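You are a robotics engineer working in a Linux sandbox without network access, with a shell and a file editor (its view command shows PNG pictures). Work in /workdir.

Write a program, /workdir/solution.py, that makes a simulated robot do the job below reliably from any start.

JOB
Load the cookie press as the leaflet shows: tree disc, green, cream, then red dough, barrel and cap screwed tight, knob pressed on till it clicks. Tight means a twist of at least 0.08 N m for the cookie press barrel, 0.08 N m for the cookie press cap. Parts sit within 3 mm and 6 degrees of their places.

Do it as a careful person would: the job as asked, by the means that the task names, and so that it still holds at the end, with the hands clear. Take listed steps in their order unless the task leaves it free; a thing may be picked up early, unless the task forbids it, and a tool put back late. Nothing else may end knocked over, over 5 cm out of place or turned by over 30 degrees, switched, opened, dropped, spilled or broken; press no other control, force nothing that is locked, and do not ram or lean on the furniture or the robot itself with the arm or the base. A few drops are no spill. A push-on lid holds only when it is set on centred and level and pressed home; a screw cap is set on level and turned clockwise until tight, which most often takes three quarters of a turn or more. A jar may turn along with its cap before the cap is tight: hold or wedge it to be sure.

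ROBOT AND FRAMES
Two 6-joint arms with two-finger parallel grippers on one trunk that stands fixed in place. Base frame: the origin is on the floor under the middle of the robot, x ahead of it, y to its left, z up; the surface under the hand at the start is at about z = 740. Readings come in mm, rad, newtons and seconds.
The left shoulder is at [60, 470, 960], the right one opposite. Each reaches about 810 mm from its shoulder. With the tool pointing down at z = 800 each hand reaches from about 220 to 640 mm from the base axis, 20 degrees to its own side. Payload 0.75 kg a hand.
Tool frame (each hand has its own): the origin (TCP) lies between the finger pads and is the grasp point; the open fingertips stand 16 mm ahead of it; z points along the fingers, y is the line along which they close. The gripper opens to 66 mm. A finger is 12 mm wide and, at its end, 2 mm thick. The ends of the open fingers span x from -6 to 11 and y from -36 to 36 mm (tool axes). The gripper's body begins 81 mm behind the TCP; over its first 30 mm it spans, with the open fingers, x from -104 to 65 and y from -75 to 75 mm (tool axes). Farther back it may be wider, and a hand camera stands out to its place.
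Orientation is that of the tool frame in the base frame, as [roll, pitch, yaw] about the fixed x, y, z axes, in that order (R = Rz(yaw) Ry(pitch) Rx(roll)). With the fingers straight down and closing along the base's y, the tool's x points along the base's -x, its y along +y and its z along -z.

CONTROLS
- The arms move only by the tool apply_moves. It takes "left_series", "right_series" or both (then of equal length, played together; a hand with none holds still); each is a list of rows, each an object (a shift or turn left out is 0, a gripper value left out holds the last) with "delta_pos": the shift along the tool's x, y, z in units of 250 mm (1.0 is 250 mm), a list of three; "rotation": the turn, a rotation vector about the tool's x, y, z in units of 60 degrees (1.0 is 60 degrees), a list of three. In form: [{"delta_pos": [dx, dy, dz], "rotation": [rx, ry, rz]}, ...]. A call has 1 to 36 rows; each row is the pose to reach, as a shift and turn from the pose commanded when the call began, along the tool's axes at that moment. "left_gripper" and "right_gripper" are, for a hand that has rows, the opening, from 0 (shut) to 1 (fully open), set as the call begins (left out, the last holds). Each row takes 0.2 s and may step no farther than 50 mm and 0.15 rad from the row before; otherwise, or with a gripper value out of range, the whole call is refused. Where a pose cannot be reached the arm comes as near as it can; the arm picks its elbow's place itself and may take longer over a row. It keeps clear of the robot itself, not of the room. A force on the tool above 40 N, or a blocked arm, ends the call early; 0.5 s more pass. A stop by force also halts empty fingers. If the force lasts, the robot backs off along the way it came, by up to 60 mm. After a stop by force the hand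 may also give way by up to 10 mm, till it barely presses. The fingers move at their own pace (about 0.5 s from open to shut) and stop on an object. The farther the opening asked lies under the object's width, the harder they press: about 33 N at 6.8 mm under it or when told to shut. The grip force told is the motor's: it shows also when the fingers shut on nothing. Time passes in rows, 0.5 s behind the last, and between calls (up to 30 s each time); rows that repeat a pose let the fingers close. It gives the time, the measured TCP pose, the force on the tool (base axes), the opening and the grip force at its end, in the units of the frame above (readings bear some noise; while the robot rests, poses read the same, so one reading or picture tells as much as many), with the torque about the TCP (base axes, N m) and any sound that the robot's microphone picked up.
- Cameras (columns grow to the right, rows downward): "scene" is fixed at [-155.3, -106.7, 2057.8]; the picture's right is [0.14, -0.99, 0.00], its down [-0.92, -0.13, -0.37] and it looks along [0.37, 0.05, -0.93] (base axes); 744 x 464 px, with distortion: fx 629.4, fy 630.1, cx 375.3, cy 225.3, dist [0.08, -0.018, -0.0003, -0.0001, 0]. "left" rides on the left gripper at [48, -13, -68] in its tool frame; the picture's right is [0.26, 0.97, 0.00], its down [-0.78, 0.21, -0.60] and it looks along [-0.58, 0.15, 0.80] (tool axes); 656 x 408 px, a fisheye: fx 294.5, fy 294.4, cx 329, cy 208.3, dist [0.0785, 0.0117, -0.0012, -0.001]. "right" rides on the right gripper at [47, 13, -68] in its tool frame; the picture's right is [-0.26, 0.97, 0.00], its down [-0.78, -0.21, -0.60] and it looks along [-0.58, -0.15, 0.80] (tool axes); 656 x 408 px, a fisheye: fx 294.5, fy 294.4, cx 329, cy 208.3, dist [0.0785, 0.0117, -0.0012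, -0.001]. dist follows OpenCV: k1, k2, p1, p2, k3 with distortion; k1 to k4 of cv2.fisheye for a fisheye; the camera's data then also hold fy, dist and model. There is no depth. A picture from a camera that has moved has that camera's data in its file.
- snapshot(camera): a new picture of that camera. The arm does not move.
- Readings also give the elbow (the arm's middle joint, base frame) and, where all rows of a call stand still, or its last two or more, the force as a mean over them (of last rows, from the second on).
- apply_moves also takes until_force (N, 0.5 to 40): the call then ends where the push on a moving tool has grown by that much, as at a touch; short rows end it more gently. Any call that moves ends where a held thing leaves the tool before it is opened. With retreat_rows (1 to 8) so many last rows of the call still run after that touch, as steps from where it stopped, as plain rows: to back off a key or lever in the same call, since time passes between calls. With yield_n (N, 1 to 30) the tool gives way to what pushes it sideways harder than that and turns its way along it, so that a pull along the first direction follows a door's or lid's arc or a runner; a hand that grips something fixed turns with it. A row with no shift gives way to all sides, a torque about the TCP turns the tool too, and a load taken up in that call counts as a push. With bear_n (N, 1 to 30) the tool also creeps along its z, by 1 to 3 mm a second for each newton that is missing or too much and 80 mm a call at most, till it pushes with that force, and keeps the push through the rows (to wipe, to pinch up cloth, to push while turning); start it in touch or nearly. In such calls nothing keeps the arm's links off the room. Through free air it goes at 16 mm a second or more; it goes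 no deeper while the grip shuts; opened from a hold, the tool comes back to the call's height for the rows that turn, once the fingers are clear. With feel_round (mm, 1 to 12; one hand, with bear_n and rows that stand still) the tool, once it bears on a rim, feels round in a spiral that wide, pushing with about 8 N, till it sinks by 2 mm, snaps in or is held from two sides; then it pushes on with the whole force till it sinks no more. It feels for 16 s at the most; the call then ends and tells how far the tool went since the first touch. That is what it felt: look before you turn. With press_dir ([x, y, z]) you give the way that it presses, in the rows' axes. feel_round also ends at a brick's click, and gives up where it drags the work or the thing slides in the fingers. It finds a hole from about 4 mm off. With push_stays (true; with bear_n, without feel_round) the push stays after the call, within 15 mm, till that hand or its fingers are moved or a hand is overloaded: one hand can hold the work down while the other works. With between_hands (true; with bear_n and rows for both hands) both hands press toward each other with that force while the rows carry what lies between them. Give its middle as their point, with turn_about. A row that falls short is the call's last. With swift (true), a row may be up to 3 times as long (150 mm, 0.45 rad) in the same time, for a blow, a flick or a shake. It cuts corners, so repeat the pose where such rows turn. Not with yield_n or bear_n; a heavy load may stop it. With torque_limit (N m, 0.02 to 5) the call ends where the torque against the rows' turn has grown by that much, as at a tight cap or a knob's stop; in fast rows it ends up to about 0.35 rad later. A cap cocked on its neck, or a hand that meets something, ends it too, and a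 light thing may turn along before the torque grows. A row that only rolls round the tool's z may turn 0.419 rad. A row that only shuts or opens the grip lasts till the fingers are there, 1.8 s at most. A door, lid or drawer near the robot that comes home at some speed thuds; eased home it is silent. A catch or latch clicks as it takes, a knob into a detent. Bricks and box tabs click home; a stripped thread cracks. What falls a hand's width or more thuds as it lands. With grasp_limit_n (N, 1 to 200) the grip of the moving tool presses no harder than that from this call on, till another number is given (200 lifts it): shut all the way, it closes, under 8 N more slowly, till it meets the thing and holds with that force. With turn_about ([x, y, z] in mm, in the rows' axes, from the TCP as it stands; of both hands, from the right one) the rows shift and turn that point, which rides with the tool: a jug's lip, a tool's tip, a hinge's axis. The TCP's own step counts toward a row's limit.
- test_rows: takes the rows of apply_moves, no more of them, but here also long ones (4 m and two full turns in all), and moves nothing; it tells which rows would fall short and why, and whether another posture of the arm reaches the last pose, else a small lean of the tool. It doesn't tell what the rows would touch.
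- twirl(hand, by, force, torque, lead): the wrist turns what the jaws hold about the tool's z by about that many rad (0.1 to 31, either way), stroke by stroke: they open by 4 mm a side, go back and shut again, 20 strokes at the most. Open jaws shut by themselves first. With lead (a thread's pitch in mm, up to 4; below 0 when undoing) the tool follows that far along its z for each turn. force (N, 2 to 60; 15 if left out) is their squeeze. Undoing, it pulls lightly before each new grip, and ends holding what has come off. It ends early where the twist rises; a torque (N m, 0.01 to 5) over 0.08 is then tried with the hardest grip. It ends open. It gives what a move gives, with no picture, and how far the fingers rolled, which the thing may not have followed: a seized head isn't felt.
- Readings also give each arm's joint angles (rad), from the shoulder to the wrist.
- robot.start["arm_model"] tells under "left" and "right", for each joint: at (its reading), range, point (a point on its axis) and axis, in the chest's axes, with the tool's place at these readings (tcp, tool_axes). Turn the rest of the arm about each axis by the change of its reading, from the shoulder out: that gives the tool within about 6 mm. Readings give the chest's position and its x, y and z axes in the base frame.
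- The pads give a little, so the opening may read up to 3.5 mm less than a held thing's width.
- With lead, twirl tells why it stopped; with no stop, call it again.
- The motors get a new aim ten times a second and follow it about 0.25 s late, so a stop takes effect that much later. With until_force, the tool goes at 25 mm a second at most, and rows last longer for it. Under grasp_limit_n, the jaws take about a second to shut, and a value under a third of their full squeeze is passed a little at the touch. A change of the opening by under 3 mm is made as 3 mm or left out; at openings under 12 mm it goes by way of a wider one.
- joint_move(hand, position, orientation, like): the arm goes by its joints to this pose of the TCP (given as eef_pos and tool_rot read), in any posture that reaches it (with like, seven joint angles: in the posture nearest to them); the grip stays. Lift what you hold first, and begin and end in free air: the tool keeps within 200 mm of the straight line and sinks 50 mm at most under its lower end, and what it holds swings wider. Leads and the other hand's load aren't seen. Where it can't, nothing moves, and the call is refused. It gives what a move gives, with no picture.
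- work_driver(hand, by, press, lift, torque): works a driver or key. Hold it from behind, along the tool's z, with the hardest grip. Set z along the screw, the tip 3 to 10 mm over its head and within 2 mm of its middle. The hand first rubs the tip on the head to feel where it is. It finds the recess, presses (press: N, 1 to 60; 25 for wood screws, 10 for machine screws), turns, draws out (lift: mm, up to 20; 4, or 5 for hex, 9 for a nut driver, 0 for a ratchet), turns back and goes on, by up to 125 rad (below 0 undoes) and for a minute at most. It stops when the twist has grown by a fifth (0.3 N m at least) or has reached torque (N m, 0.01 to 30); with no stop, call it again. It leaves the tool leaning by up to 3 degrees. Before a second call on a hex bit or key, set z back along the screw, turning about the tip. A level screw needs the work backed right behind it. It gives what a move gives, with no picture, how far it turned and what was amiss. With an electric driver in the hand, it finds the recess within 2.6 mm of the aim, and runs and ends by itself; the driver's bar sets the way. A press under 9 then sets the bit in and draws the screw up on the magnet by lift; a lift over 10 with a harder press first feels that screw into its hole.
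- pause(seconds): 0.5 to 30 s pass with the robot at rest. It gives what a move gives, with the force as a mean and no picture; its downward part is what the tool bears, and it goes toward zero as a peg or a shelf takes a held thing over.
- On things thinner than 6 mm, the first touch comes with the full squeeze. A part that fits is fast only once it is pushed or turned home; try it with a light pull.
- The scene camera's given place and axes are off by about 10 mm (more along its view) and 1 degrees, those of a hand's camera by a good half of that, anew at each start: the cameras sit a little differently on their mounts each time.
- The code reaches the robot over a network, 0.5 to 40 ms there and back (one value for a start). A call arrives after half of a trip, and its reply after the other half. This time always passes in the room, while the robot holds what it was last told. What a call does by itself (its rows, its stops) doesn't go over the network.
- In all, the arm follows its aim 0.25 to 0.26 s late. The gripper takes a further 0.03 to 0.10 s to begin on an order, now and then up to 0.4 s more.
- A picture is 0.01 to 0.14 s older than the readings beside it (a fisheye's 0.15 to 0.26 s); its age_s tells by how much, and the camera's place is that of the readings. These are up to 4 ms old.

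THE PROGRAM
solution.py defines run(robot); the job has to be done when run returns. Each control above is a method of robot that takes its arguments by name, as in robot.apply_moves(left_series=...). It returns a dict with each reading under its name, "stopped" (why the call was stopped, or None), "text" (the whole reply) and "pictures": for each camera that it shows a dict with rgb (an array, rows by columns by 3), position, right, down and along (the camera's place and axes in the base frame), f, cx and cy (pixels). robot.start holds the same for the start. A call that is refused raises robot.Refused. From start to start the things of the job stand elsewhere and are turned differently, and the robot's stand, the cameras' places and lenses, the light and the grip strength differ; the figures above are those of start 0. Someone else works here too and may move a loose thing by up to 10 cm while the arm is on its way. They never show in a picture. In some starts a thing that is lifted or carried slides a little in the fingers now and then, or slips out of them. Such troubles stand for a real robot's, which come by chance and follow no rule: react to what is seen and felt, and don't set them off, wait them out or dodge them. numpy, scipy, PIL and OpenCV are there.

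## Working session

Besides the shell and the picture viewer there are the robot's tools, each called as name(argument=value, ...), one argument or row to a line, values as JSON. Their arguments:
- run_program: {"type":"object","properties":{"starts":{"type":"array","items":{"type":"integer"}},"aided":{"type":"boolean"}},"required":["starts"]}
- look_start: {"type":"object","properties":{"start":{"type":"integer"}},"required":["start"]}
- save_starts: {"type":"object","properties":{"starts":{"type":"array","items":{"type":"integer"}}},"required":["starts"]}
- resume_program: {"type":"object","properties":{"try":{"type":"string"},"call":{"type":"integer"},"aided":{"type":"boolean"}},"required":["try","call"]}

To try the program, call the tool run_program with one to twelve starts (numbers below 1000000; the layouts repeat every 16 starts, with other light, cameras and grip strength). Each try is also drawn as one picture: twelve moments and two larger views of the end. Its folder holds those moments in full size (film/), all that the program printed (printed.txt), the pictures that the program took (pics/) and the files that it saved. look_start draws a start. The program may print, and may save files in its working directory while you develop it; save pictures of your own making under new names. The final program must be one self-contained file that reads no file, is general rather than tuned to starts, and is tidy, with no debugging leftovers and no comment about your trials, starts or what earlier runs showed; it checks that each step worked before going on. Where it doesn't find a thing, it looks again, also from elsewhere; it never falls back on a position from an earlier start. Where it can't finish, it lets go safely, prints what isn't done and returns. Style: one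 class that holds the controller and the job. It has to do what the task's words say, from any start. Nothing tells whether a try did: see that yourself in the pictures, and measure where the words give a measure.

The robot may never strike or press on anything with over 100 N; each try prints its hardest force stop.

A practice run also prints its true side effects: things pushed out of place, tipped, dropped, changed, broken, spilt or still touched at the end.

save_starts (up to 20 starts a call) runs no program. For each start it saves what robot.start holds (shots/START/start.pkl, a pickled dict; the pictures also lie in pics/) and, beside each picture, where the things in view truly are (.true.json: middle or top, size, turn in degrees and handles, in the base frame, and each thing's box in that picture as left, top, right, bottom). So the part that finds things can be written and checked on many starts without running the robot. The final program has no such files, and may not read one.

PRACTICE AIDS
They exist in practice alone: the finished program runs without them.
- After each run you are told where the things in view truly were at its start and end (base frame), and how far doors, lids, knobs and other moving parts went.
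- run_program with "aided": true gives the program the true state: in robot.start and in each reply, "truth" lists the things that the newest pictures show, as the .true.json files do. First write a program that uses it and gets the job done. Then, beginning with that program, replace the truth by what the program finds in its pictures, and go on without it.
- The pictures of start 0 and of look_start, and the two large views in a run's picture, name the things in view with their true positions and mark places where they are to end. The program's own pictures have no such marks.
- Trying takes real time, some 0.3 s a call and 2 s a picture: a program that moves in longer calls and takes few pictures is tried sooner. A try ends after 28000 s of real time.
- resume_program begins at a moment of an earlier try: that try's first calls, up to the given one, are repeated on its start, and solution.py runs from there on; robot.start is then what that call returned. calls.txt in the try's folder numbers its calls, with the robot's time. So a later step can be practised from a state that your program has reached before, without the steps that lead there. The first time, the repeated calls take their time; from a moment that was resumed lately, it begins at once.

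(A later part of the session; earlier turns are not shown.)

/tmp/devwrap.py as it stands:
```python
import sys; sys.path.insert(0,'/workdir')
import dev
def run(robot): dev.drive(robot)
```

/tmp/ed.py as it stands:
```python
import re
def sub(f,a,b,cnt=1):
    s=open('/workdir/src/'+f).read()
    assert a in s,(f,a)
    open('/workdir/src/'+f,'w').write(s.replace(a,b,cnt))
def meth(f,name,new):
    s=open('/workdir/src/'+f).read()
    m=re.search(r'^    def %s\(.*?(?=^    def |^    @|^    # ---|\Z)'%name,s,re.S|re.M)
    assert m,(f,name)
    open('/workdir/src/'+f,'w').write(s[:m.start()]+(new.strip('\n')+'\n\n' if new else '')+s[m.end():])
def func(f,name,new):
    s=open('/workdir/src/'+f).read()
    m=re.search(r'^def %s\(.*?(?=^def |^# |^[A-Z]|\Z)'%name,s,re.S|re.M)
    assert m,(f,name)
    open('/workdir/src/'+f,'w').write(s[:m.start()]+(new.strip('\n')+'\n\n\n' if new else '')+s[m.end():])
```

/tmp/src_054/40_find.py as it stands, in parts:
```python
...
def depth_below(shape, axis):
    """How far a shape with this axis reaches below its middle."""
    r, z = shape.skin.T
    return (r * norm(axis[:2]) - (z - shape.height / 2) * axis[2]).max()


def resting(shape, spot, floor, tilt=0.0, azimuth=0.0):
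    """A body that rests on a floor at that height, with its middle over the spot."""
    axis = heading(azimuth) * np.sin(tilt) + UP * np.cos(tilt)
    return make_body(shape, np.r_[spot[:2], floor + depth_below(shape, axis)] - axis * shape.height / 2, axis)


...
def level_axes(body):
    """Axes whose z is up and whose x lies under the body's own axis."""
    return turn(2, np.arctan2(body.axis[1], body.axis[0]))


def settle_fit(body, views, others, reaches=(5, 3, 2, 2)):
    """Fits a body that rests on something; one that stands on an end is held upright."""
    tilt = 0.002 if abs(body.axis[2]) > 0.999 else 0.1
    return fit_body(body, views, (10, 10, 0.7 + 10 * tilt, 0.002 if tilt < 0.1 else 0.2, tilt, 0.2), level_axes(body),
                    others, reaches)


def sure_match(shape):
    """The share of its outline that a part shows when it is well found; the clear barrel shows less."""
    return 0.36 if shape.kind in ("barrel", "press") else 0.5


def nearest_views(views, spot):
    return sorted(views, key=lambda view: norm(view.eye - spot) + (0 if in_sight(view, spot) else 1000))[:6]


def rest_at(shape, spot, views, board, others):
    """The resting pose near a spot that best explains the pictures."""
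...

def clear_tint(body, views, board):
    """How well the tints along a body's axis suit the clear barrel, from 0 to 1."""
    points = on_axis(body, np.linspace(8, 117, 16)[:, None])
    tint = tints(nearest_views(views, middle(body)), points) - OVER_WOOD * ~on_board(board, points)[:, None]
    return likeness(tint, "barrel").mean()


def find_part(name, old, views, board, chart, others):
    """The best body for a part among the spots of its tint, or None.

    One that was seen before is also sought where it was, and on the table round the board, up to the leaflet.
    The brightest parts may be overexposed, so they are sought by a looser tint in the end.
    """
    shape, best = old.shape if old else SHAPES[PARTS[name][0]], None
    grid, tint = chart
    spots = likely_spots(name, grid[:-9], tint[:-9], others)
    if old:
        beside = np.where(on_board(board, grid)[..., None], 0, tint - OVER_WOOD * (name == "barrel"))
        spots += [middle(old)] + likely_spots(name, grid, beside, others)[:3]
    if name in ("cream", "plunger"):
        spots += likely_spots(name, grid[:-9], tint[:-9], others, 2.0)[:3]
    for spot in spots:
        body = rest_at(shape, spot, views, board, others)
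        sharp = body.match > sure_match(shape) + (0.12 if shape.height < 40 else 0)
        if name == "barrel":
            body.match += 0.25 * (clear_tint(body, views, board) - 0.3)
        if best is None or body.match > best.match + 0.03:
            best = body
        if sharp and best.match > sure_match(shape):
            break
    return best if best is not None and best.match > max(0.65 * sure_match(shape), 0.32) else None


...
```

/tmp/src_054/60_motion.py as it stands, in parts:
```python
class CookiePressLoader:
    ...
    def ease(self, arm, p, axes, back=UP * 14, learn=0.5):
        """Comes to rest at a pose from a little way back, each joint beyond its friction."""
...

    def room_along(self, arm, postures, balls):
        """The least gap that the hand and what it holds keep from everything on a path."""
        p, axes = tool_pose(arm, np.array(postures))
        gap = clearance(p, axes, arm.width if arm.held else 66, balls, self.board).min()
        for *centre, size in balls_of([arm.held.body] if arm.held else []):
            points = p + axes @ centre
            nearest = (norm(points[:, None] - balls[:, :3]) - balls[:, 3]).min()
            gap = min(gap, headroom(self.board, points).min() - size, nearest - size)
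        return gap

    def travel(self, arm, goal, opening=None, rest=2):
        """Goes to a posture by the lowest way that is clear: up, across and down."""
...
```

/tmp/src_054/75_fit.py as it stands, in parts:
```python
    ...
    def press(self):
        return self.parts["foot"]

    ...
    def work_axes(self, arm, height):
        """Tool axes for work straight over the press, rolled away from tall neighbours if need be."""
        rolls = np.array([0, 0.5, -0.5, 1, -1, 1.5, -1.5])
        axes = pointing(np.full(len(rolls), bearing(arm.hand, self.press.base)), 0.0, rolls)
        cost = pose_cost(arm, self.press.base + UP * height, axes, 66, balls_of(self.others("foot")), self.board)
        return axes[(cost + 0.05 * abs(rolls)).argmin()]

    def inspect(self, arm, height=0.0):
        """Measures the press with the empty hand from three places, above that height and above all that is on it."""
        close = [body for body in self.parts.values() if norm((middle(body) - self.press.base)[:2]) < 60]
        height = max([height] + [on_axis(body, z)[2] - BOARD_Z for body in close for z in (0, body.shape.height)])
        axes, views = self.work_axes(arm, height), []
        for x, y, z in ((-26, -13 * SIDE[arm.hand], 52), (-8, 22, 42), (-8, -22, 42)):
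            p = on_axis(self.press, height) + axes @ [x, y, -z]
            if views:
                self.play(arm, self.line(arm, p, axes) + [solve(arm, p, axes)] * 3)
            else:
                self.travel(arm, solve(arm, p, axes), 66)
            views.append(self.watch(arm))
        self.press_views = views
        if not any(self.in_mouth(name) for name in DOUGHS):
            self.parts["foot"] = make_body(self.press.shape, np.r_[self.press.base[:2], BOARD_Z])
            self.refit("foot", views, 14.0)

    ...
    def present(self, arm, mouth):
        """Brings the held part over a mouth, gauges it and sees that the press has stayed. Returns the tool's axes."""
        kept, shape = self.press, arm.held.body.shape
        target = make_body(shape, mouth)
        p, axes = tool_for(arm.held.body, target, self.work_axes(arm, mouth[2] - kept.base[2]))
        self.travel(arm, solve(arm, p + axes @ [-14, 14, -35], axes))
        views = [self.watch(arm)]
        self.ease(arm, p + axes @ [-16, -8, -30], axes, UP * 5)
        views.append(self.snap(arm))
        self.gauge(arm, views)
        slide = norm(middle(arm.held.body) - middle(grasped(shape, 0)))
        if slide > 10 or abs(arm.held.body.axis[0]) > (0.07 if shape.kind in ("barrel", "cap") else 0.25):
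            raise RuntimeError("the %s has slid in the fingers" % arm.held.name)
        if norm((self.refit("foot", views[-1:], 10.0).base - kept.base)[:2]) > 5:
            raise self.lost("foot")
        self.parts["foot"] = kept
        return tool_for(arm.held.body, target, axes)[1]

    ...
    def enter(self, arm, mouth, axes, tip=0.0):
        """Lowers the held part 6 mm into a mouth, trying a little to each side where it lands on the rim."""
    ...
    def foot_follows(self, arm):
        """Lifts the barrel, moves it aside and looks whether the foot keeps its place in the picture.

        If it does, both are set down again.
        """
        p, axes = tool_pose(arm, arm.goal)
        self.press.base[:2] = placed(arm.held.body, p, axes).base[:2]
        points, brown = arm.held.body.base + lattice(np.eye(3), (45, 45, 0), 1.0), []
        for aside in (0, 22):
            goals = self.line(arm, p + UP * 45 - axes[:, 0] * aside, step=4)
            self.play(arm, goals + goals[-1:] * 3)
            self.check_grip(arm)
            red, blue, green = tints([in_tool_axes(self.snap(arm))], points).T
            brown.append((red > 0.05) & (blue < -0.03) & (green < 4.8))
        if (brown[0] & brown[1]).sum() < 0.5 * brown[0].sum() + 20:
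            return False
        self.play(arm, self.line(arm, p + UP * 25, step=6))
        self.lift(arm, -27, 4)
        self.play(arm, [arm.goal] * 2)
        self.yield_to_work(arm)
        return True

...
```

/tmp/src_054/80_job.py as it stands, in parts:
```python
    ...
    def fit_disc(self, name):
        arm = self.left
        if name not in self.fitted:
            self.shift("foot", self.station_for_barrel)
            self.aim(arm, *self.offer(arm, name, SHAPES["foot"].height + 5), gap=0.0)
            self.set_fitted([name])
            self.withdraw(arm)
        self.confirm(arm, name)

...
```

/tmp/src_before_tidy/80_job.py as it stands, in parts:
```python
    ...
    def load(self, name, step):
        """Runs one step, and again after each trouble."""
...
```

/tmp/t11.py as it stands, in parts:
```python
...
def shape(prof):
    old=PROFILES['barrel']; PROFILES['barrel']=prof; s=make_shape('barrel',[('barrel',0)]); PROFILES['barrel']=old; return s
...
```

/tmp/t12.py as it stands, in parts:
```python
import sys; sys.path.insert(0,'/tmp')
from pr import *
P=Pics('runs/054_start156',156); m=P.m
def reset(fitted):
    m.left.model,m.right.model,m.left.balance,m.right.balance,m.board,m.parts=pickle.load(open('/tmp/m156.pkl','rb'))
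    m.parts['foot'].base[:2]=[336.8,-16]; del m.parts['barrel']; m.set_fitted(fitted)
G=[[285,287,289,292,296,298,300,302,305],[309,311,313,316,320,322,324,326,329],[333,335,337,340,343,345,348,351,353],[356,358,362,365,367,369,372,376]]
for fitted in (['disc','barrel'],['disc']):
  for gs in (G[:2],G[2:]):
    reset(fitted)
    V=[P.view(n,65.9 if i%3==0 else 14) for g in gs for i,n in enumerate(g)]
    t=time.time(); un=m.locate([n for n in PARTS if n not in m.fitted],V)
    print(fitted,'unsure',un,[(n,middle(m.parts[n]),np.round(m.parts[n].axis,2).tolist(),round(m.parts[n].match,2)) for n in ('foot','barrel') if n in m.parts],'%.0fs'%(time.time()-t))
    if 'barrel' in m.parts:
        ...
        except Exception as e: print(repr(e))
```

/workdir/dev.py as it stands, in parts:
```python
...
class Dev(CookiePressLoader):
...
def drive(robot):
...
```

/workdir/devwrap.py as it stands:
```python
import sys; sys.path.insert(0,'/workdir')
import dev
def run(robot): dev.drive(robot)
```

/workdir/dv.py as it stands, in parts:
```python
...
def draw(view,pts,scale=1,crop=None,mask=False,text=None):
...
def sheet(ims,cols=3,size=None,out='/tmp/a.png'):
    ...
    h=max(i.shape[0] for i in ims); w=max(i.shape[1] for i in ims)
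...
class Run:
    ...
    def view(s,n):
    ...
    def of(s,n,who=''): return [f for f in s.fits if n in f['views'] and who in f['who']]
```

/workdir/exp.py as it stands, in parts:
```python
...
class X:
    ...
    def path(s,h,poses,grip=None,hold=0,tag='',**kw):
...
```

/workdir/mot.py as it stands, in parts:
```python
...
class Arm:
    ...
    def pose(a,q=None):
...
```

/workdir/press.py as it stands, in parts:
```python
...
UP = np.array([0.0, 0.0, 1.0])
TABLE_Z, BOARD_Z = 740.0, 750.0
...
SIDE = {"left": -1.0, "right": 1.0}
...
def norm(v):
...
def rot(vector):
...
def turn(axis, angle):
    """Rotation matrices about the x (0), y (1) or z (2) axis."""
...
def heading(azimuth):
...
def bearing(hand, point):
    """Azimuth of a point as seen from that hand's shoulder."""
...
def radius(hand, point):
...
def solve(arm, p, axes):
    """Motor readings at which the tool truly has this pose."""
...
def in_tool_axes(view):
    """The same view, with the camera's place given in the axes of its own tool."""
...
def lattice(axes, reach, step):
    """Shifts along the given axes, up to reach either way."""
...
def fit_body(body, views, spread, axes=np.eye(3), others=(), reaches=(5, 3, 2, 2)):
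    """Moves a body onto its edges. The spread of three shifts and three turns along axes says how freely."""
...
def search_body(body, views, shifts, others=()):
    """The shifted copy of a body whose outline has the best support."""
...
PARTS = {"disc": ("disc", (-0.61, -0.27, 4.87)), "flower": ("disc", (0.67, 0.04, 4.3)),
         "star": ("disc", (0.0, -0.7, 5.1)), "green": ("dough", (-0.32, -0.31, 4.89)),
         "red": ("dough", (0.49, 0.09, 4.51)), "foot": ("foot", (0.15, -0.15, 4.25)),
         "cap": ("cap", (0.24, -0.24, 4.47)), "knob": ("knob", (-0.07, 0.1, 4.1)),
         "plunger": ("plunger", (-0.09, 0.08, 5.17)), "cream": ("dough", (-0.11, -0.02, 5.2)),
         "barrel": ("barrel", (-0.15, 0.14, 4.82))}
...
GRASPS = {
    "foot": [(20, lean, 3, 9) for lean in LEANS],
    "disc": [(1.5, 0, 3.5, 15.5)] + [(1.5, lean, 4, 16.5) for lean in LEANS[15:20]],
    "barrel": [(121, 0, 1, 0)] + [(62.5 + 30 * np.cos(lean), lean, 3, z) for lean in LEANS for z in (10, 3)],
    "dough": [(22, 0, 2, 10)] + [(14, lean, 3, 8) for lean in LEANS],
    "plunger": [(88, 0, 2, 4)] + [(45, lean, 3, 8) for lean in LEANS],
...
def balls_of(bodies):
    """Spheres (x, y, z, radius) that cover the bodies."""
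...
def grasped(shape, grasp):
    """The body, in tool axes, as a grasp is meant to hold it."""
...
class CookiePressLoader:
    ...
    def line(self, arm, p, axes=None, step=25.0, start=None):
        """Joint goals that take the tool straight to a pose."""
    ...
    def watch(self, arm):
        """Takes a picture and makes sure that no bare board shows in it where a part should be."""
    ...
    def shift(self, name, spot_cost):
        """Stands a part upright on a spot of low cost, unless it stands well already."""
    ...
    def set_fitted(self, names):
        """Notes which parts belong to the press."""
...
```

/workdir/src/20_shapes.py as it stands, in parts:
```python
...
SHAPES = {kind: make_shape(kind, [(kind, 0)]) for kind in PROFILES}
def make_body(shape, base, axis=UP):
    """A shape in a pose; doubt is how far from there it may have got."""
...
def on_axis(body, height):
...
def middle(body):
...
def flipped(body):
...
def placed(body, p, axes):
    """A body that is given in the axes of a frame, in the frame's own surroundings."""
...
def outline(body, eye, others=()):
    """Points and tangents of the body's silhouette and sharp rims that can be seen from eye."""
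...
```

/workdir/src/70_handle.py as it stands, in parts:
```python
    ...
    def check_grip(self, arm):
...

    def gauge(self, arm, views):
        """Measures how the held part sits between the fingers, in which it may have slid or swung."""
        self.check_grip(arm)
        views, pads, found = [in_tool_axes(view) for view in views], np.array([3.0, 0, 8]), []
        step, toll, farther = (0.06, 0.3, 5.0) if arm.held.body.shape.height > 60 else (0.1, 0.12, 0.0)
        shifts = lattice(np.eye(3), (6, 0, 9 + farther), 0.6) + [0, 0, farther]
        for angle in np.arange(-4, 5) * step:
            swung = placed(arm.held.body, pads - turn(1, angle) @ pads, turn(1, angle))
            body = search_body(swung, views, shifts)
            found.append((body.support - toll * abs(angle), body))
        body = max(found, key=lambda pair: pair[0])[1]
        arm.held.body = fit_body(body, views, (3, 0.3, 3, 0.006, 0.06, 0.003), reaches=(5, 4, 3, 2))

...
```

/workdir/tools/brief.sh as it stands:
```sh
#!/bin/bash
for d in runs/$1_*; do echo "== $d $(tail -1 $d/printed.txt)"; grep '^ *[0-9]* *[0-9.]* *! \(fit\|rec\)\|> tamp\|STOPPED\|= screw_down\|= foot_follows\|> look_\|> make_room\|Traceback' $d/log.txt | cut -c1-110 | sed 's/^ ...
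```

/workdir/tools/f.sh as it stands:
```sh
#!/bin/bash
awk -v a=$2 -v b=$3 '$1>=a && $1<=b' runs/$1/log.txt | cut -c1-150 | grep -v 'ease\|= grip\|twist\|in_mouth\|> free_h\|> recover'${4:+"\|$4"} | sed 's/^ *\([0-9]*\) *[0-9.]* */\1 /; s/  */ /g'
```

```bash
cd /workdir; cat > /tmp/e2.py <<'E'
import sys; sys.path.insert(0,'/tmp')
from ed import *
sub('40_find.py','''def clear_tint(''','''def propped(body, views, others):
    """A lying barrel, with an end raised if that end reaches onto another part and the pictures bear it out."""
    poses, views = [body], nearest_views(views, middle(body))
    for end, tilt in itertools.product((body, flipped(body)), (1.2, 1.33)):
        tip = on_axis(end, end.shape.height)
        if any(norm((tip - middle(other))[:2]) < other.shape.radius + 15 for other in others):
            start = resting(end.shape, middle(end), BOARD_Z, tilt, np.arctan2(end.axis[1], end.axis[0]))
            start = search_body(start, views, lattice(level_axes(start), (25, 14, 0), 1.5))
            poses.append(settle_fit(start, views, others))
    return max(poses, key=lambda pose: pose.match)


def clear_tint(''')
sub('40_find.py','''        body = rest_at(shape, spot, views, board, others)
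        sharp =''','''        body = rest_at(shape, spot, views, board, others)
        if name == "barrel" and abs(body.axis[2]) < 0.5:
            body = propped(body, views, others)
        sharp =''')
sub('60_motion.py','''    def room_along(''','''    def leaning(self, arm, p, axes):
        """Tool axes, leaned away from the shoulder as far as it takes for the arm to reach a place."""
        options = rot(np.cross(heading(bearing(arm.hand, p)), UP) * np.arange(0, 0.4, 0.02)[:, None]) @ axes
        return options[(solve(arm, p, options)[:, 2] > 0.55).argmax()]

    def room_along(''')
sub('75_fit.py','''        axes, views = self.work_axes(arm, height), []
        for x, y, z in ((-26, -13 * SIDE[arm.hand], 52), (-8, 22, 42), (-8, -22, 42)):
            p = on_axis(self.press, height) + axes @ [x, y, -z]
''','''        upright, views = self.work_axes(arm, height), []
        for x, y, z in ((-26, -13 * SIDE[arm.hand], 52), (-8, 22, 42), (-8, -22, 42)):
            p = on_axis(self.press, height) + upright @ [x, y, -z]
            axes = self.leaning(arm, p, upright)
''')
sub('75_fit.py','''        self.travel(arm, solve(arm, p + axes @ [-14, 14, -35], axes))
        views = [self.watch(arm)]
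        self.ease(arm, p + axes @ [-16, -8, -30], axes, UP * 5)
''','''        first, second = p + axes @ [-14, 14, -35], p + axes @ [-16, -8, -30]
        self.travel(arm, solve(arm, first, self.leaning(arm, first, axes)))
        views = [self.watch(arm)]
        self.ease(arm, second, self.leaning(arm, second, axes), UP * 5)
''')
sub('80_job.py','''            if name not in self.fitted:
                self.shift("foot", self.station_for_barrel)
                self.enter(''','''            if name not in self.fitted or self.press.axis[2] < 0.99:
                self.shift("foot", self.station_for_barrel)
            if name not in self.fitted:
                self.enter(''')
E
python3 /tmp/e2.py; python3 build.py; sed -i '/^i=P.num/,$d' /tmp/t12.py; ./py /tmp/t12.py 2>&1 | tail -8
```

```text
1922 lines
['disc', 'barrel'] unsure [] [('foot', array([337.2, -15.7, 818.5]), [0.0, -0.0, 1.0], np.float64(0.45))] 2s
['disc', 'barrel'] unsure [] [('foot', array([336.9, -15.5, 819.7]), [0.0, 0.0, 1.0], np.float64(0.54))] 1s
['disc'] unsure [] [('foot', array([337.1, -15.7, 763. ]), [0.0, -0.0, 1.0], np.float64(0.7)), ('barrel', array([372.4, -70.4, 792.2]), [-0.49, 0.8, 0.33], np.float64(0.53))] 4s
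left 27 -40.0 [409.6 127.2 750. ]
['disc'] unsure [] [('foot', array([336.9, -15.5, 764.1]), [0.0, 0.0, 1.0], np.float64(0.7)), ('barrel', array([373.2, -69. , 792.7]), [-0.47, 0.83, 0.3], np.float64(0.52))] 4s
left 25 -50.0 [409.6 127.2 750. ]
```

```bash
cd /workdir; cat > solution.py <<'E'
import sys; sys.path.insert(0,'/workdir')
import dev, press
class Started:
    def __init__(s,robot):
        s.robot=robot; a=robot.snapshot(camera='left'); b=robot.snapshot(camera='right'); c=robot.snapshot(camera='scene')
        s.start=dict(c,pictures={**a['pictures'],**b['pictures']})
    def __getattr__(s,n): return getattr(s.robot,n)
def run(robot):
    old=dev.Dev.survey
    def survey(s):
        keep=dict(press.PARTS); del press.PARTS['disc'],press.PARTS['barrel']
        old(s); press.PARTS.clear(); press.PARTS.update(keep)
        s.set_fitted(['disc','barrel'])
    dev.Dev.survey=survey; dev.Dev.fit_disc=lambda s,n:None
    dev.drive(Started(robot))
E
```

```text
(no output)
```

resume_program(
  try="054_start156",
  call=245,
  aided=true,
)

```text
start 156: the program crashed; ended at 502 s after 3 calls; force stops 0; side effects: none; picture: runs/057_start156/film.png
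truly, at the start (base frame, mm): cookie press foot middle [340.0, -17.0, 764.0], turned 153.0 degrees; tree disc middle [285.0, 195.0, 761.0], turned -50.0 degrees; chilled green dough middle [377.0, -244.0, 764.0], turned -1.0 degrees; chilled cream dough middle [222.0, -334.0, 764.0], turned 57.0 degrees; chilled red dough middle [341.0, -409.0, 764.0], turned -5.0 degrees; cookie press plunger middle [480.0, -122.0, 800.0], turned 98.0 degrees; cookie press barrel middle [485.0, -20.0, 772.0], turned 67.0 degrees; cookie press cap middle [504.0, -388.0, 763.0], turned 93.0 degrees; cookie press knob middle [383.0, 274.0, 764.0], turned -50.0 degrees; flower disc middle [285.0, 110.0, 761.0], turned -50.0 degrees; blue work board middle [355.0, -50.0, 750.0], turned -90.0 degrees; star disc middle [285.0, 280.0, 761.0], turned -50.0 degrees; cookie press leaflet middle [662.0, -56.0, 873.0], turned -86.0 degrees
truly, at the end (base frame, mm): cookie press foot middle [342.0, -13.0, 764.0], turned 142.0 degrees; tree disc middle [342.0, -12.0, 762.0], turned -45.0 degrees; chilled green dough middle [377.0, -244.0, 764.0], turned -1.0 degrees; chilled cream dough middle [222.0, -334.0, 764.0], turned 57.0 degrees; chilled red dough middle [341.0, -409.0, 764.0], turned -5.0 degrees; cookie press plunger middle [480.0, -122.0, 800.0], turned 98.0 degrees; cookie press barrel middle [380.0, -67.0, 789.0], turned 30.0 degrees; cookie press cap middle [504.0, -388.0, 763.0], turned 93.0 degrees; cookie press knob middle [383.0, 274.0, 764.0], turned -50.0 degrees; blue work board middle [355.0, -50.0, 750.0], turned -90.0 degrees; flower disc middle [285.0, 110.0, 761.0], turned -50.0 degrees; star disc middle [285.0, 280.0, 761.0], turned -50.0 degrees; cookie press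 leaflet middle [662.0, -56.0, 873.0], turned -86.0 degrees
Traceback (most recent call last):
  File "solution.py", line 15, in run
    dev.drive(Started(robot))
    ~~~~~~~~~^^^^^^^^^^^^^^^^
  File "/workdir/dev.py", line 77, in drive
    r=Recorder(robot); m=Dev(r); fb=press.fit_body
                         ~~~^^^
  File "/workdir/dev.py", line 23, in __init__
    s.f=open(log,'w'); s.n=0; s.seen={}; s.views=[]; s.fits=[]; s.t0=time.time(); super().__init__(robot)
                                                                                  ~~~~~~~~~~~~~~~~^^^^^^^
  File "/workdir/press.py", line 1011, in __init__
    self.left, self.right = self.arms = [self.make_arm(hand) for hand in SIDE]
                                         ~~~~~~~~~~~~~^^^^^^
  File "/workdir/press.py", line 1017, in make_arm
    start, q = self.robot.start, read_joints(hand, self.robot.start)
                                 ~~~~~~~~~~~^^^^^^^^^^^^^^^^^^^^^^^^
  File "/workdir/press.py", line 148, in read_joints
    q = np.delete(np.array(reply[hand + "_joint angles"], float), 2)
                           ~~~~~^^^^^^^^^^^^^^^^^^^^^^^^
KeyError: 'left_joint angles'
```

```bash
cd /workdir; sed -i 's/s.start=dict(c,pictures/s.start=dict(robot.start,truth=c.get("truth"),pictures/' solution.py; cp solution.py /tmp/resume156.py
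```

```text
(no output)
```

resume_program(
  try="054_start156",
  call=245,
  aided=true,
)

```text
start 156: the program ran to its end; ended at 1740 s after 602 calls; force stops 0; side effects: none; picture: runs/058_start156/film.png
truly, at the start (base frame, mm): cookie press foot middle [340.0, -17.0, 764.0], turned 153.0 degrees; tree disc middle [285.0, 195.0, 761.0], turned -50.0 degrees; chilled green dough middle [377.0, -244.0, 764.0], turned -1.0 degrees; chilled cream dough middle [222.0, -334.0, 764.0], turned 57.0 degrees; chilled red dough middle [341.0, -409.0, 764.0], turned -5.0 degrees; cookie press plunger middle [480.0, -122.0, 800.0], turned 98.0 degrees; cookie press barrel middle [485.0, -20.0, 772.0], turned 67.0 degrees; cookie press cap middle [504.0, -388.0, 763.0], turned 93.0 degrees; cookie press knob middle [383.0, 274.0, 764.0], turned -50.0 degrees; flower disc middle [285.0, 110.0, 761.0], turned -50.0 degrees; blue work board middle [355.0, -50.0, 750.0], turned -90.0 degrees; star disc middle [285.0, 280.0, 761.0], turned -50.0 degrees; cookie press leaflet middle [662.0, -56.0, 873.0], turned -86.0 degrees
truly, at the end (base frame, mm): cookie press foot middle [296.0, -98.0, 764.0], turned 78.0 degrees; chilled green dough middle [297.0, -99.0, 778.0], turned 48.0 degrees; chilled cream dough middle [298.0, -99.0, 806.0], turned -144.0 degrees; chilled red dough middle [296.0, -99.0, 834.0], turned 48.0 degrees; cookie press plunger middle [296.0, -99.0, 898.0], turned -30.0 degrees; cookie press barrel middle [296.0, -98.0, 827.0], turned 61.0 degrees; cookie press cap middle [296.0, -98.0, 890.0], turned 11.0 degrees; cookie press knob middle [296.0, -99.0, 950.0], turned 141.0 degrees; star disc middle [285.0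, 280.0, 761.0], turned -50.0 degrees
The cookie press is loaded.
1739.5 real 1258
```

```bash
cd /workdir; tools/brief.sh 058; tools/f.sh 058_start156 0 330 'refit\|sink' | head -110
```

```text
== runs/058_start156 1739.5 real 1258
67 ! fit_barrel barrel RuntimeError('the barrel is not at its seat')|74 > look_round|126 ! fit_barrel barrel RuntimeError('the barrel is not where it was')|127 > look_for barrel|153 (right hand): the held thing left the tool|155 ! fit_barrel barrel RuntimeError('the barrel has slipped from the hand')|158 > look_for barrel|279 = screw_down  -> True|287 = foot_follows  -> True|515 = screw_down  -> True|

0 > survey 
61 = locate {'flower': ('disc', (0.67, 0.04, 4.3)), 'star': ('disc', (0.0, -0.7, 5.1)), 'green': ('dough', (-0.32, -0.31, 4.89)), 'red': (
61 = survey 
61 > fit_barrel barrel
61 > take_hold left barrel
61 > inspect left 139.00
67 = at_seat barrel -> [335. -10.6 756.4] t1.0 m0.32 rise -8.4
67 = seated barrel -> False 
67 ! take_hold left barrel RuntimeError('the barrel is not at its seat')
67 ! fit_barrel barrel RuntimeError('the barrel is not at its seat')
68 > inspect left 139.00
74 = at_seat barrel -> [334.7 -11.5 758.2] t0.3 m0.29 rise -6.4
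74 = seated barrel -> False 
74 > look_round 
117 = locate [flower,star,green,red] [v30,v31,v32,v33] -> [] 
117 > fit_barrel barrel
117 > inspect left
122 TRUTH barrel [380. -67. 789.] -> [382. -65. 789.] tilt 107 (v49)
124 TRUTH barrel [382. -65. 789.] -> [347. -87. 772.] tilt 90 (v50)
124 = plan barrel True -> hop(left g27 lean-40 -> [409.1 128.7 750. ] t0.0) 
124 > pick barrel hop(left g27 lean-40 -> [409.1 128.7 750. ] t0.0)
126 ! pick barrel hop(left g27 lean-40 -> [409.1 128.7 750. ] t0.0) RuntimeError('the barrel is not where it was')
126 ! fit_barrel barrel RuntimeError('the barrel is not where it was')
127 > look_for barrel
136 = locate [barrel] [v52,v53,v54,v55] -> [] 
136 > fit_barrel barrel
136 > inspect left
143 = plan barrel True -> hop(right g21 lean-70 -> [ 408.7 -381.3 750. ] t0.0) 
143 > pick barrel hop(right g21 lean-70 -> [ 408.7 -381.3 750. ] t0.0)
153 STOPPED stopped in row 3 (right hand): the held thing left the tool; the commanded pose is now the measured one
155 ! pick barrel hop(right g21 lean-70 -> [ 408.7 -381.3 750. ] t0.0) RuntimeError('the barrel has slipped from the hand')
155 ! fit_barrel barrel RuntimeError('the barrel has slipped from the hand')
158 > look_for barrel
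160 TRUTH foot [342. -13. 764.] -> [344. -10. 764.] tilt 0 (v61)
160 TRUTH disc [342. -12. 762.] -> [344. -10. 762.] tilt 0 (v61)
160 TRUTH barrel [347. -87. 772.] -> [354. -82. 772.] tilt 90 (v61)
166 = locate [barrel] [v61,v62,v63,v64] -> [] 
166 > fit_barrel barrel
166 > inspect left
173 = plan barrel True -> hop(right g21 lean-70 -> [ 408.7 -381.3 750. ] t0.0) 
173 > pick barrel hop(right g21 lean-70 -> [ 408.7 -381.3 750. ] t0.0)
183 > put right hop(right g21 lean-70 -> [ 408.7 -381.3 750. ] t0.0)
187 truth in hand [-6. -0.9 14.3] tilt 3 w 44.4
187 = gauge right [v70] [-68.2 -0.2 36.2] lean-70.0 mid [-9.5 -0.2 14.8] m0.34
193 = plan barrel True -> hop(right g0 lean0 -> [229. 8.9 750. ] t0.0) 
193 > pick barrel hop(right g0 lean0 -> [229. 8.9 750. ] t0.0)
195 TRUTH barrel [ 415. -380. 832.] -> [ 419. -380. 812.] tilt 0 (v71)
202 > put right hop(right g0 lean0 -> [229. 8.9 750. ] t0.0)
205 truth in hand [-1.7 0.9 60.3] tilt 2 w 44.2
205 = gauge right [v73] [ -0.4 -0.8 131.1] lean0.1 mid [-0.6 -0.4 68.6] m0.54
211 = plan barrel True -> hop(left g0 lean0 -> None) 
211 > pick barrel hop(left g0 lean0 -> None)
214 TRUTH barrel [237. 9. 828.] -> [235. 11. 812.] tilt 0 (v74)
221 > present left [337.2 -11.1 778.4]
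223 truth in hand [ 0.3 0.8 58.9] tilt 1 w 44.4
225 truth in hand [ 0.3 0.9 58.3] tilt 1 w 44.4
225 = gauge left [v76,v77] [ 1.8 -0.4 118.8] lean0.1 mid [ 1.7 -0.2 56.3] m0.52
225 = present -> . 
225 > enter left [337.2 -11.1 778.4] .
236 > take_hold left barrel
236 > screw_down left
237 = bear left 12 z 772.0 F [-1.9, 5.1, 16.7]
248 = bear left 12 z 770.4 F [7.1, -12.5, 18.3]
262 = bear left 12 z 766.2 F [4.6, -7.3, 19.4]
276 = bear left 12 z 761.9 F [6.4, -11.1, 19.4]
279 = screw_down -> True 
279 > foot_follows left
281 TRUTH foot [344. -10. 764.] -> [350. -2. 803.] tilt 1 (v78)
281 TRUTH disc [344. -10. 762.] -> [351. -3. 801.] tilt 1 (v78)
281 truth in hand [-4.5 -1.8 46.8] tilt 1 w 44.4
283 TRUTH foot [350. -2. 803.] -> [373. -8. 809.] tilt 0 (v79)
283 TRUTH disc [351. -3. 801.] -> [373. -9. 807.] tilt 0 (v79)
283 truth in hand [-4.3 -1.9 47.8] tilt 0 w 44.4
287 = foot_follows -> True 
290 > fit_dough green
290 > move_press 
290 = plan foot False -> hop(right g17 lean0 -> [288.9 -81.2 750. ] t0.0) 
290 > pick foot hop(right g17 lean0 -> [288.9 -81.2 750. ] t0.0)
293 TRUTH foot [373. -8. 809.] -> [351. -5. 764.] tilt 0 (v80)
293 TRUTH disc [373. -9. 807.] -> [352. -6. 762.] tilt 0 (v80)
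293 TRUTH barrel [373. -8. 871.] -> [351. -5. 827.] tilt 0 (v80)
300 > put right hop(right g17 lean0 -> [288.9 -81.2 750. ] t0.0)
303 TRUTH disc [352. -6. 762.] -> [295. -80. 780.] tilt 0 (v82)
303 TRUTH barrel [351. -5. 827.] -> [295. -79. 844.] tilt 0 (v82)
303 truth in hand [ 3. 1.3 103.6] tilt 0 w 45.2
303 = gauge right [v82] [ 3. -0.2 116.5] lean-0.0 mid [ 3. -0.1 47. ] m0.56
309 > inspect right
311 TRUTH foot [295. -79. 781.] -> [293. -78. 764.] tilt 0 (v83)
311 TRUTH disc [295. -80. 780.] -> [293. -78. 762.] tilt 0 (v83)
311 TRUTH barrel [295. -79. 844.] -> [293. -78. 827.] tilt 0 (v83)
315 = plan green True -> hop(right g0 lean0 -> None) 
315 > pick green hop(right g0 lean0 -> None)
324 > present right [286.2 -80.3 889. ]
326 truth in hand [-0.4 0.9 19.5] tilt 0 w 31.6
328 truth in hand [ 0.2 0.2 19.5] tilt 0 w 31.6
328 = gauge right [v88,v89] [-0.8 0.2 35.9] lean0.1 mid [-0.8 0.2 21.9] m0.35
328 = present -> . 
328 > enter right [286.2 -80.3 889. ] .
```

```bash
cd /workdir; cat > /tmp/t15.py <<'E'
import sys; sys.path.insert(0,'/workdir')
from dv import *
R=Run('runs/058_start156'); v=in_tool_axes(R.view(73)); f=R.of(73,'gauge')[0]; ims=[]
sh=SHAPES['barrel']
for z in np.arange(116,136,1.0):
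    b=search_body(make_body(sh,[0,0,z],[0,0,-1]),[v],lattice(np.eye(3),(4,0,0),0.3)); print(z,b.base[0].round(1),round(b.support,3),end=' | ')
for b in (f['result'],fit_body(make_body(sh,[-.5,0,121],[0,0,-1]),[v],(3,.3,3,.006,.06,.003),reaches=(4,3,2))):
    print(b.base,getattr(b,'match',0)); ims.append(draw(v,[outline(b,v.eye)[0]],2.6,(335,150,250,280)))
sheet(ims,2)
E
./py /tmp/t15.py
```

```text
116.0 0.9 0.363 | 117.0 0.6 0.396 | 118.0 0.3 0.418 | 119.0 0.0 0.43 | 120.0 0.0 0.447 | 121.0 -0.6 0.46 | 122.0 -1.5 0.458 | 123.0 -1.8 0.442 | 124.0 -0.3 0.431 | 125.0 0.3 0.431 | 126.0 -0.3 0.432 | 127.0 -0.6 0.425 | 128.0 0.6 0.45 | 129.0 0.0 0.462 | 130.0 -0.3 0.461 | 131.0 -0.6 0.449 | 132.0 -0.3 0.45 | 133.0 -0.6 0.452 | 134.0 -1.5 0.434 | 135.0 -1.2 0.415 | [ -0.4  -0.8 131.1] 0
[ -0.6  -0.8 121.7] 0.6193455132435428
```

View /tmp/a.png

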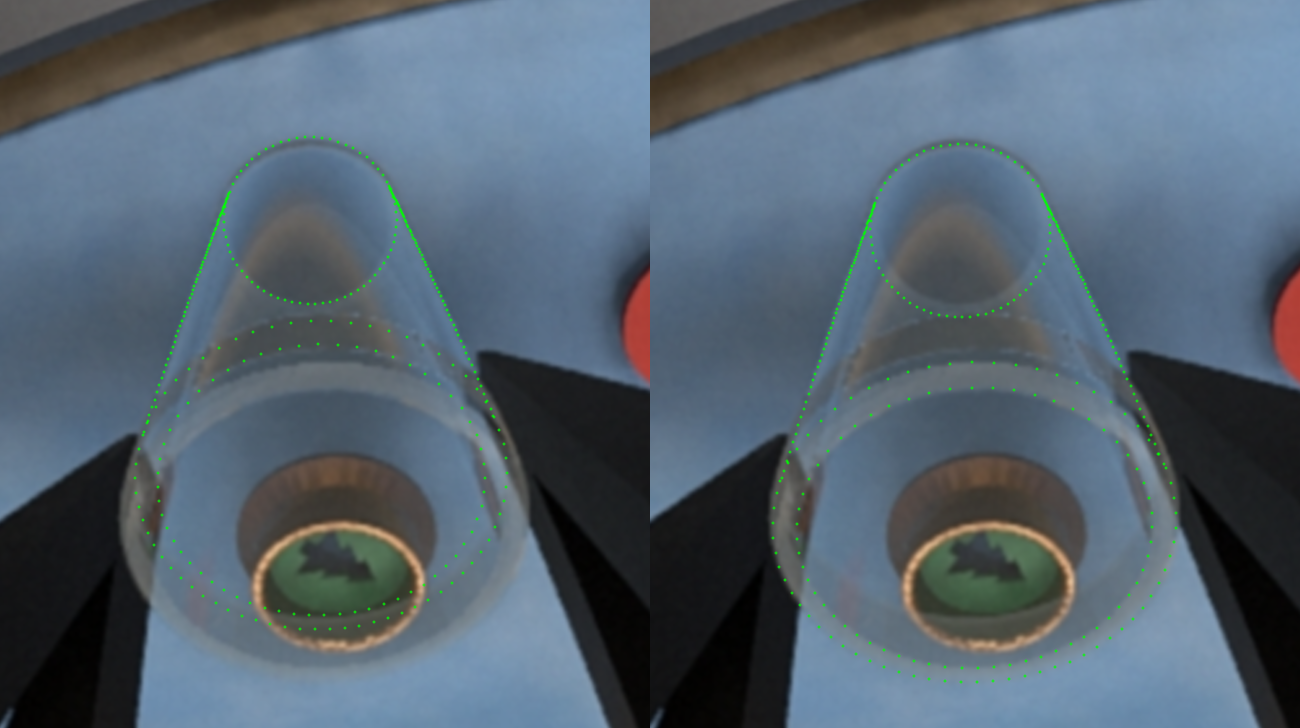

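```bash
cd /workdir; cat > /tmp/e3.py <<'E'
import sys; sys.path.insert(0,'/tmp')
from ed import *
meth('70_handle.py','gauge','''    def gauge(self, arm, views):
        """Measures how the held part sits between the fingers, in which it may have slid or swung."""
        self.check_grip(arm)
        held, views = arm.held.body, [in_tool_axes(view) for view in views]
        if held.shape.height < 60:
            arm.held.body = fit_held(held, views, (-9, 9), 0.1, 0.12)
        else:
            fits = [fit_held(held, views, slide, 0.06, 0.3) for slide in ((-4, 4), (-9, 19))]
            arm.held.body = max(fits, key=lambda body: body.match)
''')
sub('40_find.py','''def sure_match(''','''def fit_held(body, views, slide, step, toll):
    """Fits a body that is given in tool axes; it may have slid between two bounds and swung by up to four steps."""
    shifts = lattice(np.eye(3), (6, 0, (slide[1] - slide[0]) / 2), 0.6) + [0, 0, np.mean(slide)]
    pads, found = np.array([3.0, 0, 8]), []
    for angle in np.arange(-4, 5) * step:
        best = search_body(placed(body, pads - turn(1, angle) @ pads, turn(1, angle)), views, shifts)
        found.append((best.support - toll * abs(angle), best))
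    best = max(found, key=lambda pair: pair[0])[1]
    return fit_body(best, views, (3, 0.3, 3, 0.006, 0.06, 0.003), reaches=(5, 4, 3, 2))


def sure_match(''')
sub('75_fit.py','''        height = max([height] + [on_axis(body, z)[2] - BOARD_Z for body in close for z in (0, body.shape.height)])
''','''        height = max([height] + [middle(body)[2] + depth_below(body.shape, -body.axis) - BOARD_Z for body in close])
''')
E
python3 /tmp/e3.py; python3 build.py; cat >> /tmp/t15.py <<'E'
import pickle
D=pickle.load(open('/tmp/gb.pkl','rb'))
if not any('058' in o['d'] for o in D):
    v.arm=None; D.append(dict(d='runs/058_start156',views=[v],true=np.array([-1.7,.9,60.3]),tilt=2,up=np.array([0,0,-1.]),res=(np.array([1,0,121.]),np.array([0,0,-1.])),match=.5)); pickle.dump(D,open('/tmp/gb.pkl','wb'))
E
./py /tmp/t15.py >/dev/null; cat > /tmp/t16.py <<'E'
import sys; sys.path.insert(0,'/workdir')
from dv import *
import pickle
D=pickle.load(open('/tmp/gb.pkl','rb')); sh=SHAPES['barrel']; out=[]
for o in D[int(sys.argv[1])::2]:
    views=[Record(**{**vars(v),'image':v.image.astype(np.float32),'edges':None}) for v in o['views']]
    G=[grasped(sh,g) for g in range(len(GRASPS['barrel']))]
    g=0 if len(views)==2 else min(range(len(G)),key=lambda g:norm(G[g].base-o['res'][0])+norm(on_axis(G[g],125)-o['res'][0]-125*o['res'][1]))
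    row=[]
    for s in ((-4,4),(-9,19),(5,19),(-9,-5)):
        b=fit_held(G[g],views,s,.06,.3); t=np.degrees(np.arccos(b.axis@o['up'])); dt=min(abs(t-o['tilt']),abs(180-t-o['tilt']))
        row.append([*(middle(b)-o['true']),dt,b.match,g,middle(b)[2]-middle(G[g])[2]])
    out.append((o['d'],o['views'][0].n,np.array(row)))
pickle.dump(out,open('/tmp/h%s.pkl'%sys.argv[1],'wb'))
E
(./py /tmp/t16.py 0 & ./py /tmp/t16.py 1; wait); ./py - <<'E'
import pickle,numpy as np
np.set_printoptions(precision=2,suppress=True,linewidth=200)
O=pickle.load(open('/tmp/h0.pkl','rb'))+pickle.load(open('/tmp/h1.pkl','rb')); A=np.array([o[2] for o in O]); n=np.arange(len(A))
def rep(k,j):
    e=A[n,j]; fit=e[:,5]==0; d=np.linalg.norm(e[:,[0,2]],axis=1); bad=(d>6)|(e[:,3]>5); w=(d>10)|(e[:,3]>9)
    print(k,'fit',bad[fit].sum(),'side',bad[~fit].sum(),'very',w[~fit].sum(), [(O[i][0][5:],O[i][1]) for i in n[bad&fit]])
rep('wide',n*0+1)
for S in ((0,1),(0,2),(0,1,2),(0,2,3)):
  for b in (-.02,0,.02,.04): rep((S,b),np.array(S)[(A[:,S,4]+b*(np.array(S)==0)).argmax(1)])
f=A[:,0,5]==0; dm=(A[:,0,4]-A[:,2,4])[f]; slid=np.linalg.norm(A[:,0,[0,2]],axis=1)[f]>5
print('unslid margin',np.sort(dm[~slid&(abs(A[f][:,2,6]-A[f][:,0,6])>4)])[:12],'slid',dm[slid])
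E
```

```text
1930 lines
wide fit 1 side 16 very 10 [('058_start156', 73)]
((0, 1), -0.02) fit 0 side 16 very 9 []
((0, 1), 0) fit 0 side 16 very 10 []
((0, 1), 0.02) fit 0 side 17 very 12 []
((0, 1), 0.04) fit 0 side 18 very 14 []
((0, 2), -0.02) fit 7 side 35 very 22 [('052_start121', 65), ('046_start94', 42), ('049_start108', 55), ('050_start106', 57), ('052_start135', 57), ('053_start150', 58), ('053_start153', 57)]
((0, 2), 0) fit 4 side 28 very 17 [('052_start121', 65), ('050_start106', 57), ('052_start135', 57), ('053_start153', 57)]
((0, 2), 0.02) fit 2 side 24 very 16 [('052_start121', 65), ('050_start106', 57)]
((0, 2), 0.04) fit 0 side 20 very 15 []
((0, 1, 2), -0.02) fit 2 side 28 very 17 [('052_start121', 65), ('050_start106', 57)]
((0, 1, 2), 0) fit 2 side 27 very 17 [('052_start121', 65), ('050_start106', 57)]
((0, 1, 2), 0.02) fit 2 side 24 very 16 [('052_start121', 65), ('050_start106', 57)]
((0, 1, 2), 0.04) fit 0 side 20 very 15 []
((0, 2, 3), -0.02) fit 6 side 40 very 24 [('052_start121', 65), ('046_start94', 42), ('049_start108', 55), ('050_start106', 57), ('053_start150', 58), ('053_start153', 57)]
((0, 2, 3), 0) fit 3 side 30 very 17 [('052_start121', 65), ('050_start106', 57), ('053_start153', 57)]
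((0, 2, 3), 0.02) fit 2 side 25 very 16 [('052_start121', 65), ('050_start106', 57)]
((0, 2, 3), 0.04) fit 0 side 21 very 15 []
unslid margin [-0.03 -0.03 -0.   -0.    0.01  0.01  0.01  0.03  0.03  0.03  0.04  0.04] slid [-0.04 -0.14]
```

```bash
cd /workdir; cat > /tmp/e4.py <<'E'
import sys; sys.path.insert(0,'/tmp')
from ed import *
sub('75_fit.py','''        close = [body for body in self.parts.values() if norm((middle(body) - self.press.base)[:2]) < 60]
''','''        close = [body for body in self.parts.values()
                 if norm(balls_of([body])[:, :2] - self.press.base[:2]).min() < 60]
''')
sub('75_fit.py','''        for aside in (0, 22):
            goals = self.line(arm, p + UP * 45 - axes[:, 0] * aside, step=4)
''','''        inward = min(-axes[:, 0], axes[:, 0], key=lambda way: radius(arm.hand, p + way))
        for aside in (0, 22):
            goals = self.line(arm, p + UP * 45 + inward * aside, step=4)
''')
E
python3 /tmp/e4.py; python3 build.py; ./py /tmp/t7.py 2>&1 | tail -3; grep -h "> foot_follows" -A0 runs/05[23]*/log.txt | wc -l; cp devwrap.py solution.py
```

```text
1932 lines
Done (55, 'apply_moves')
   0    0.0  > survey 

73
```

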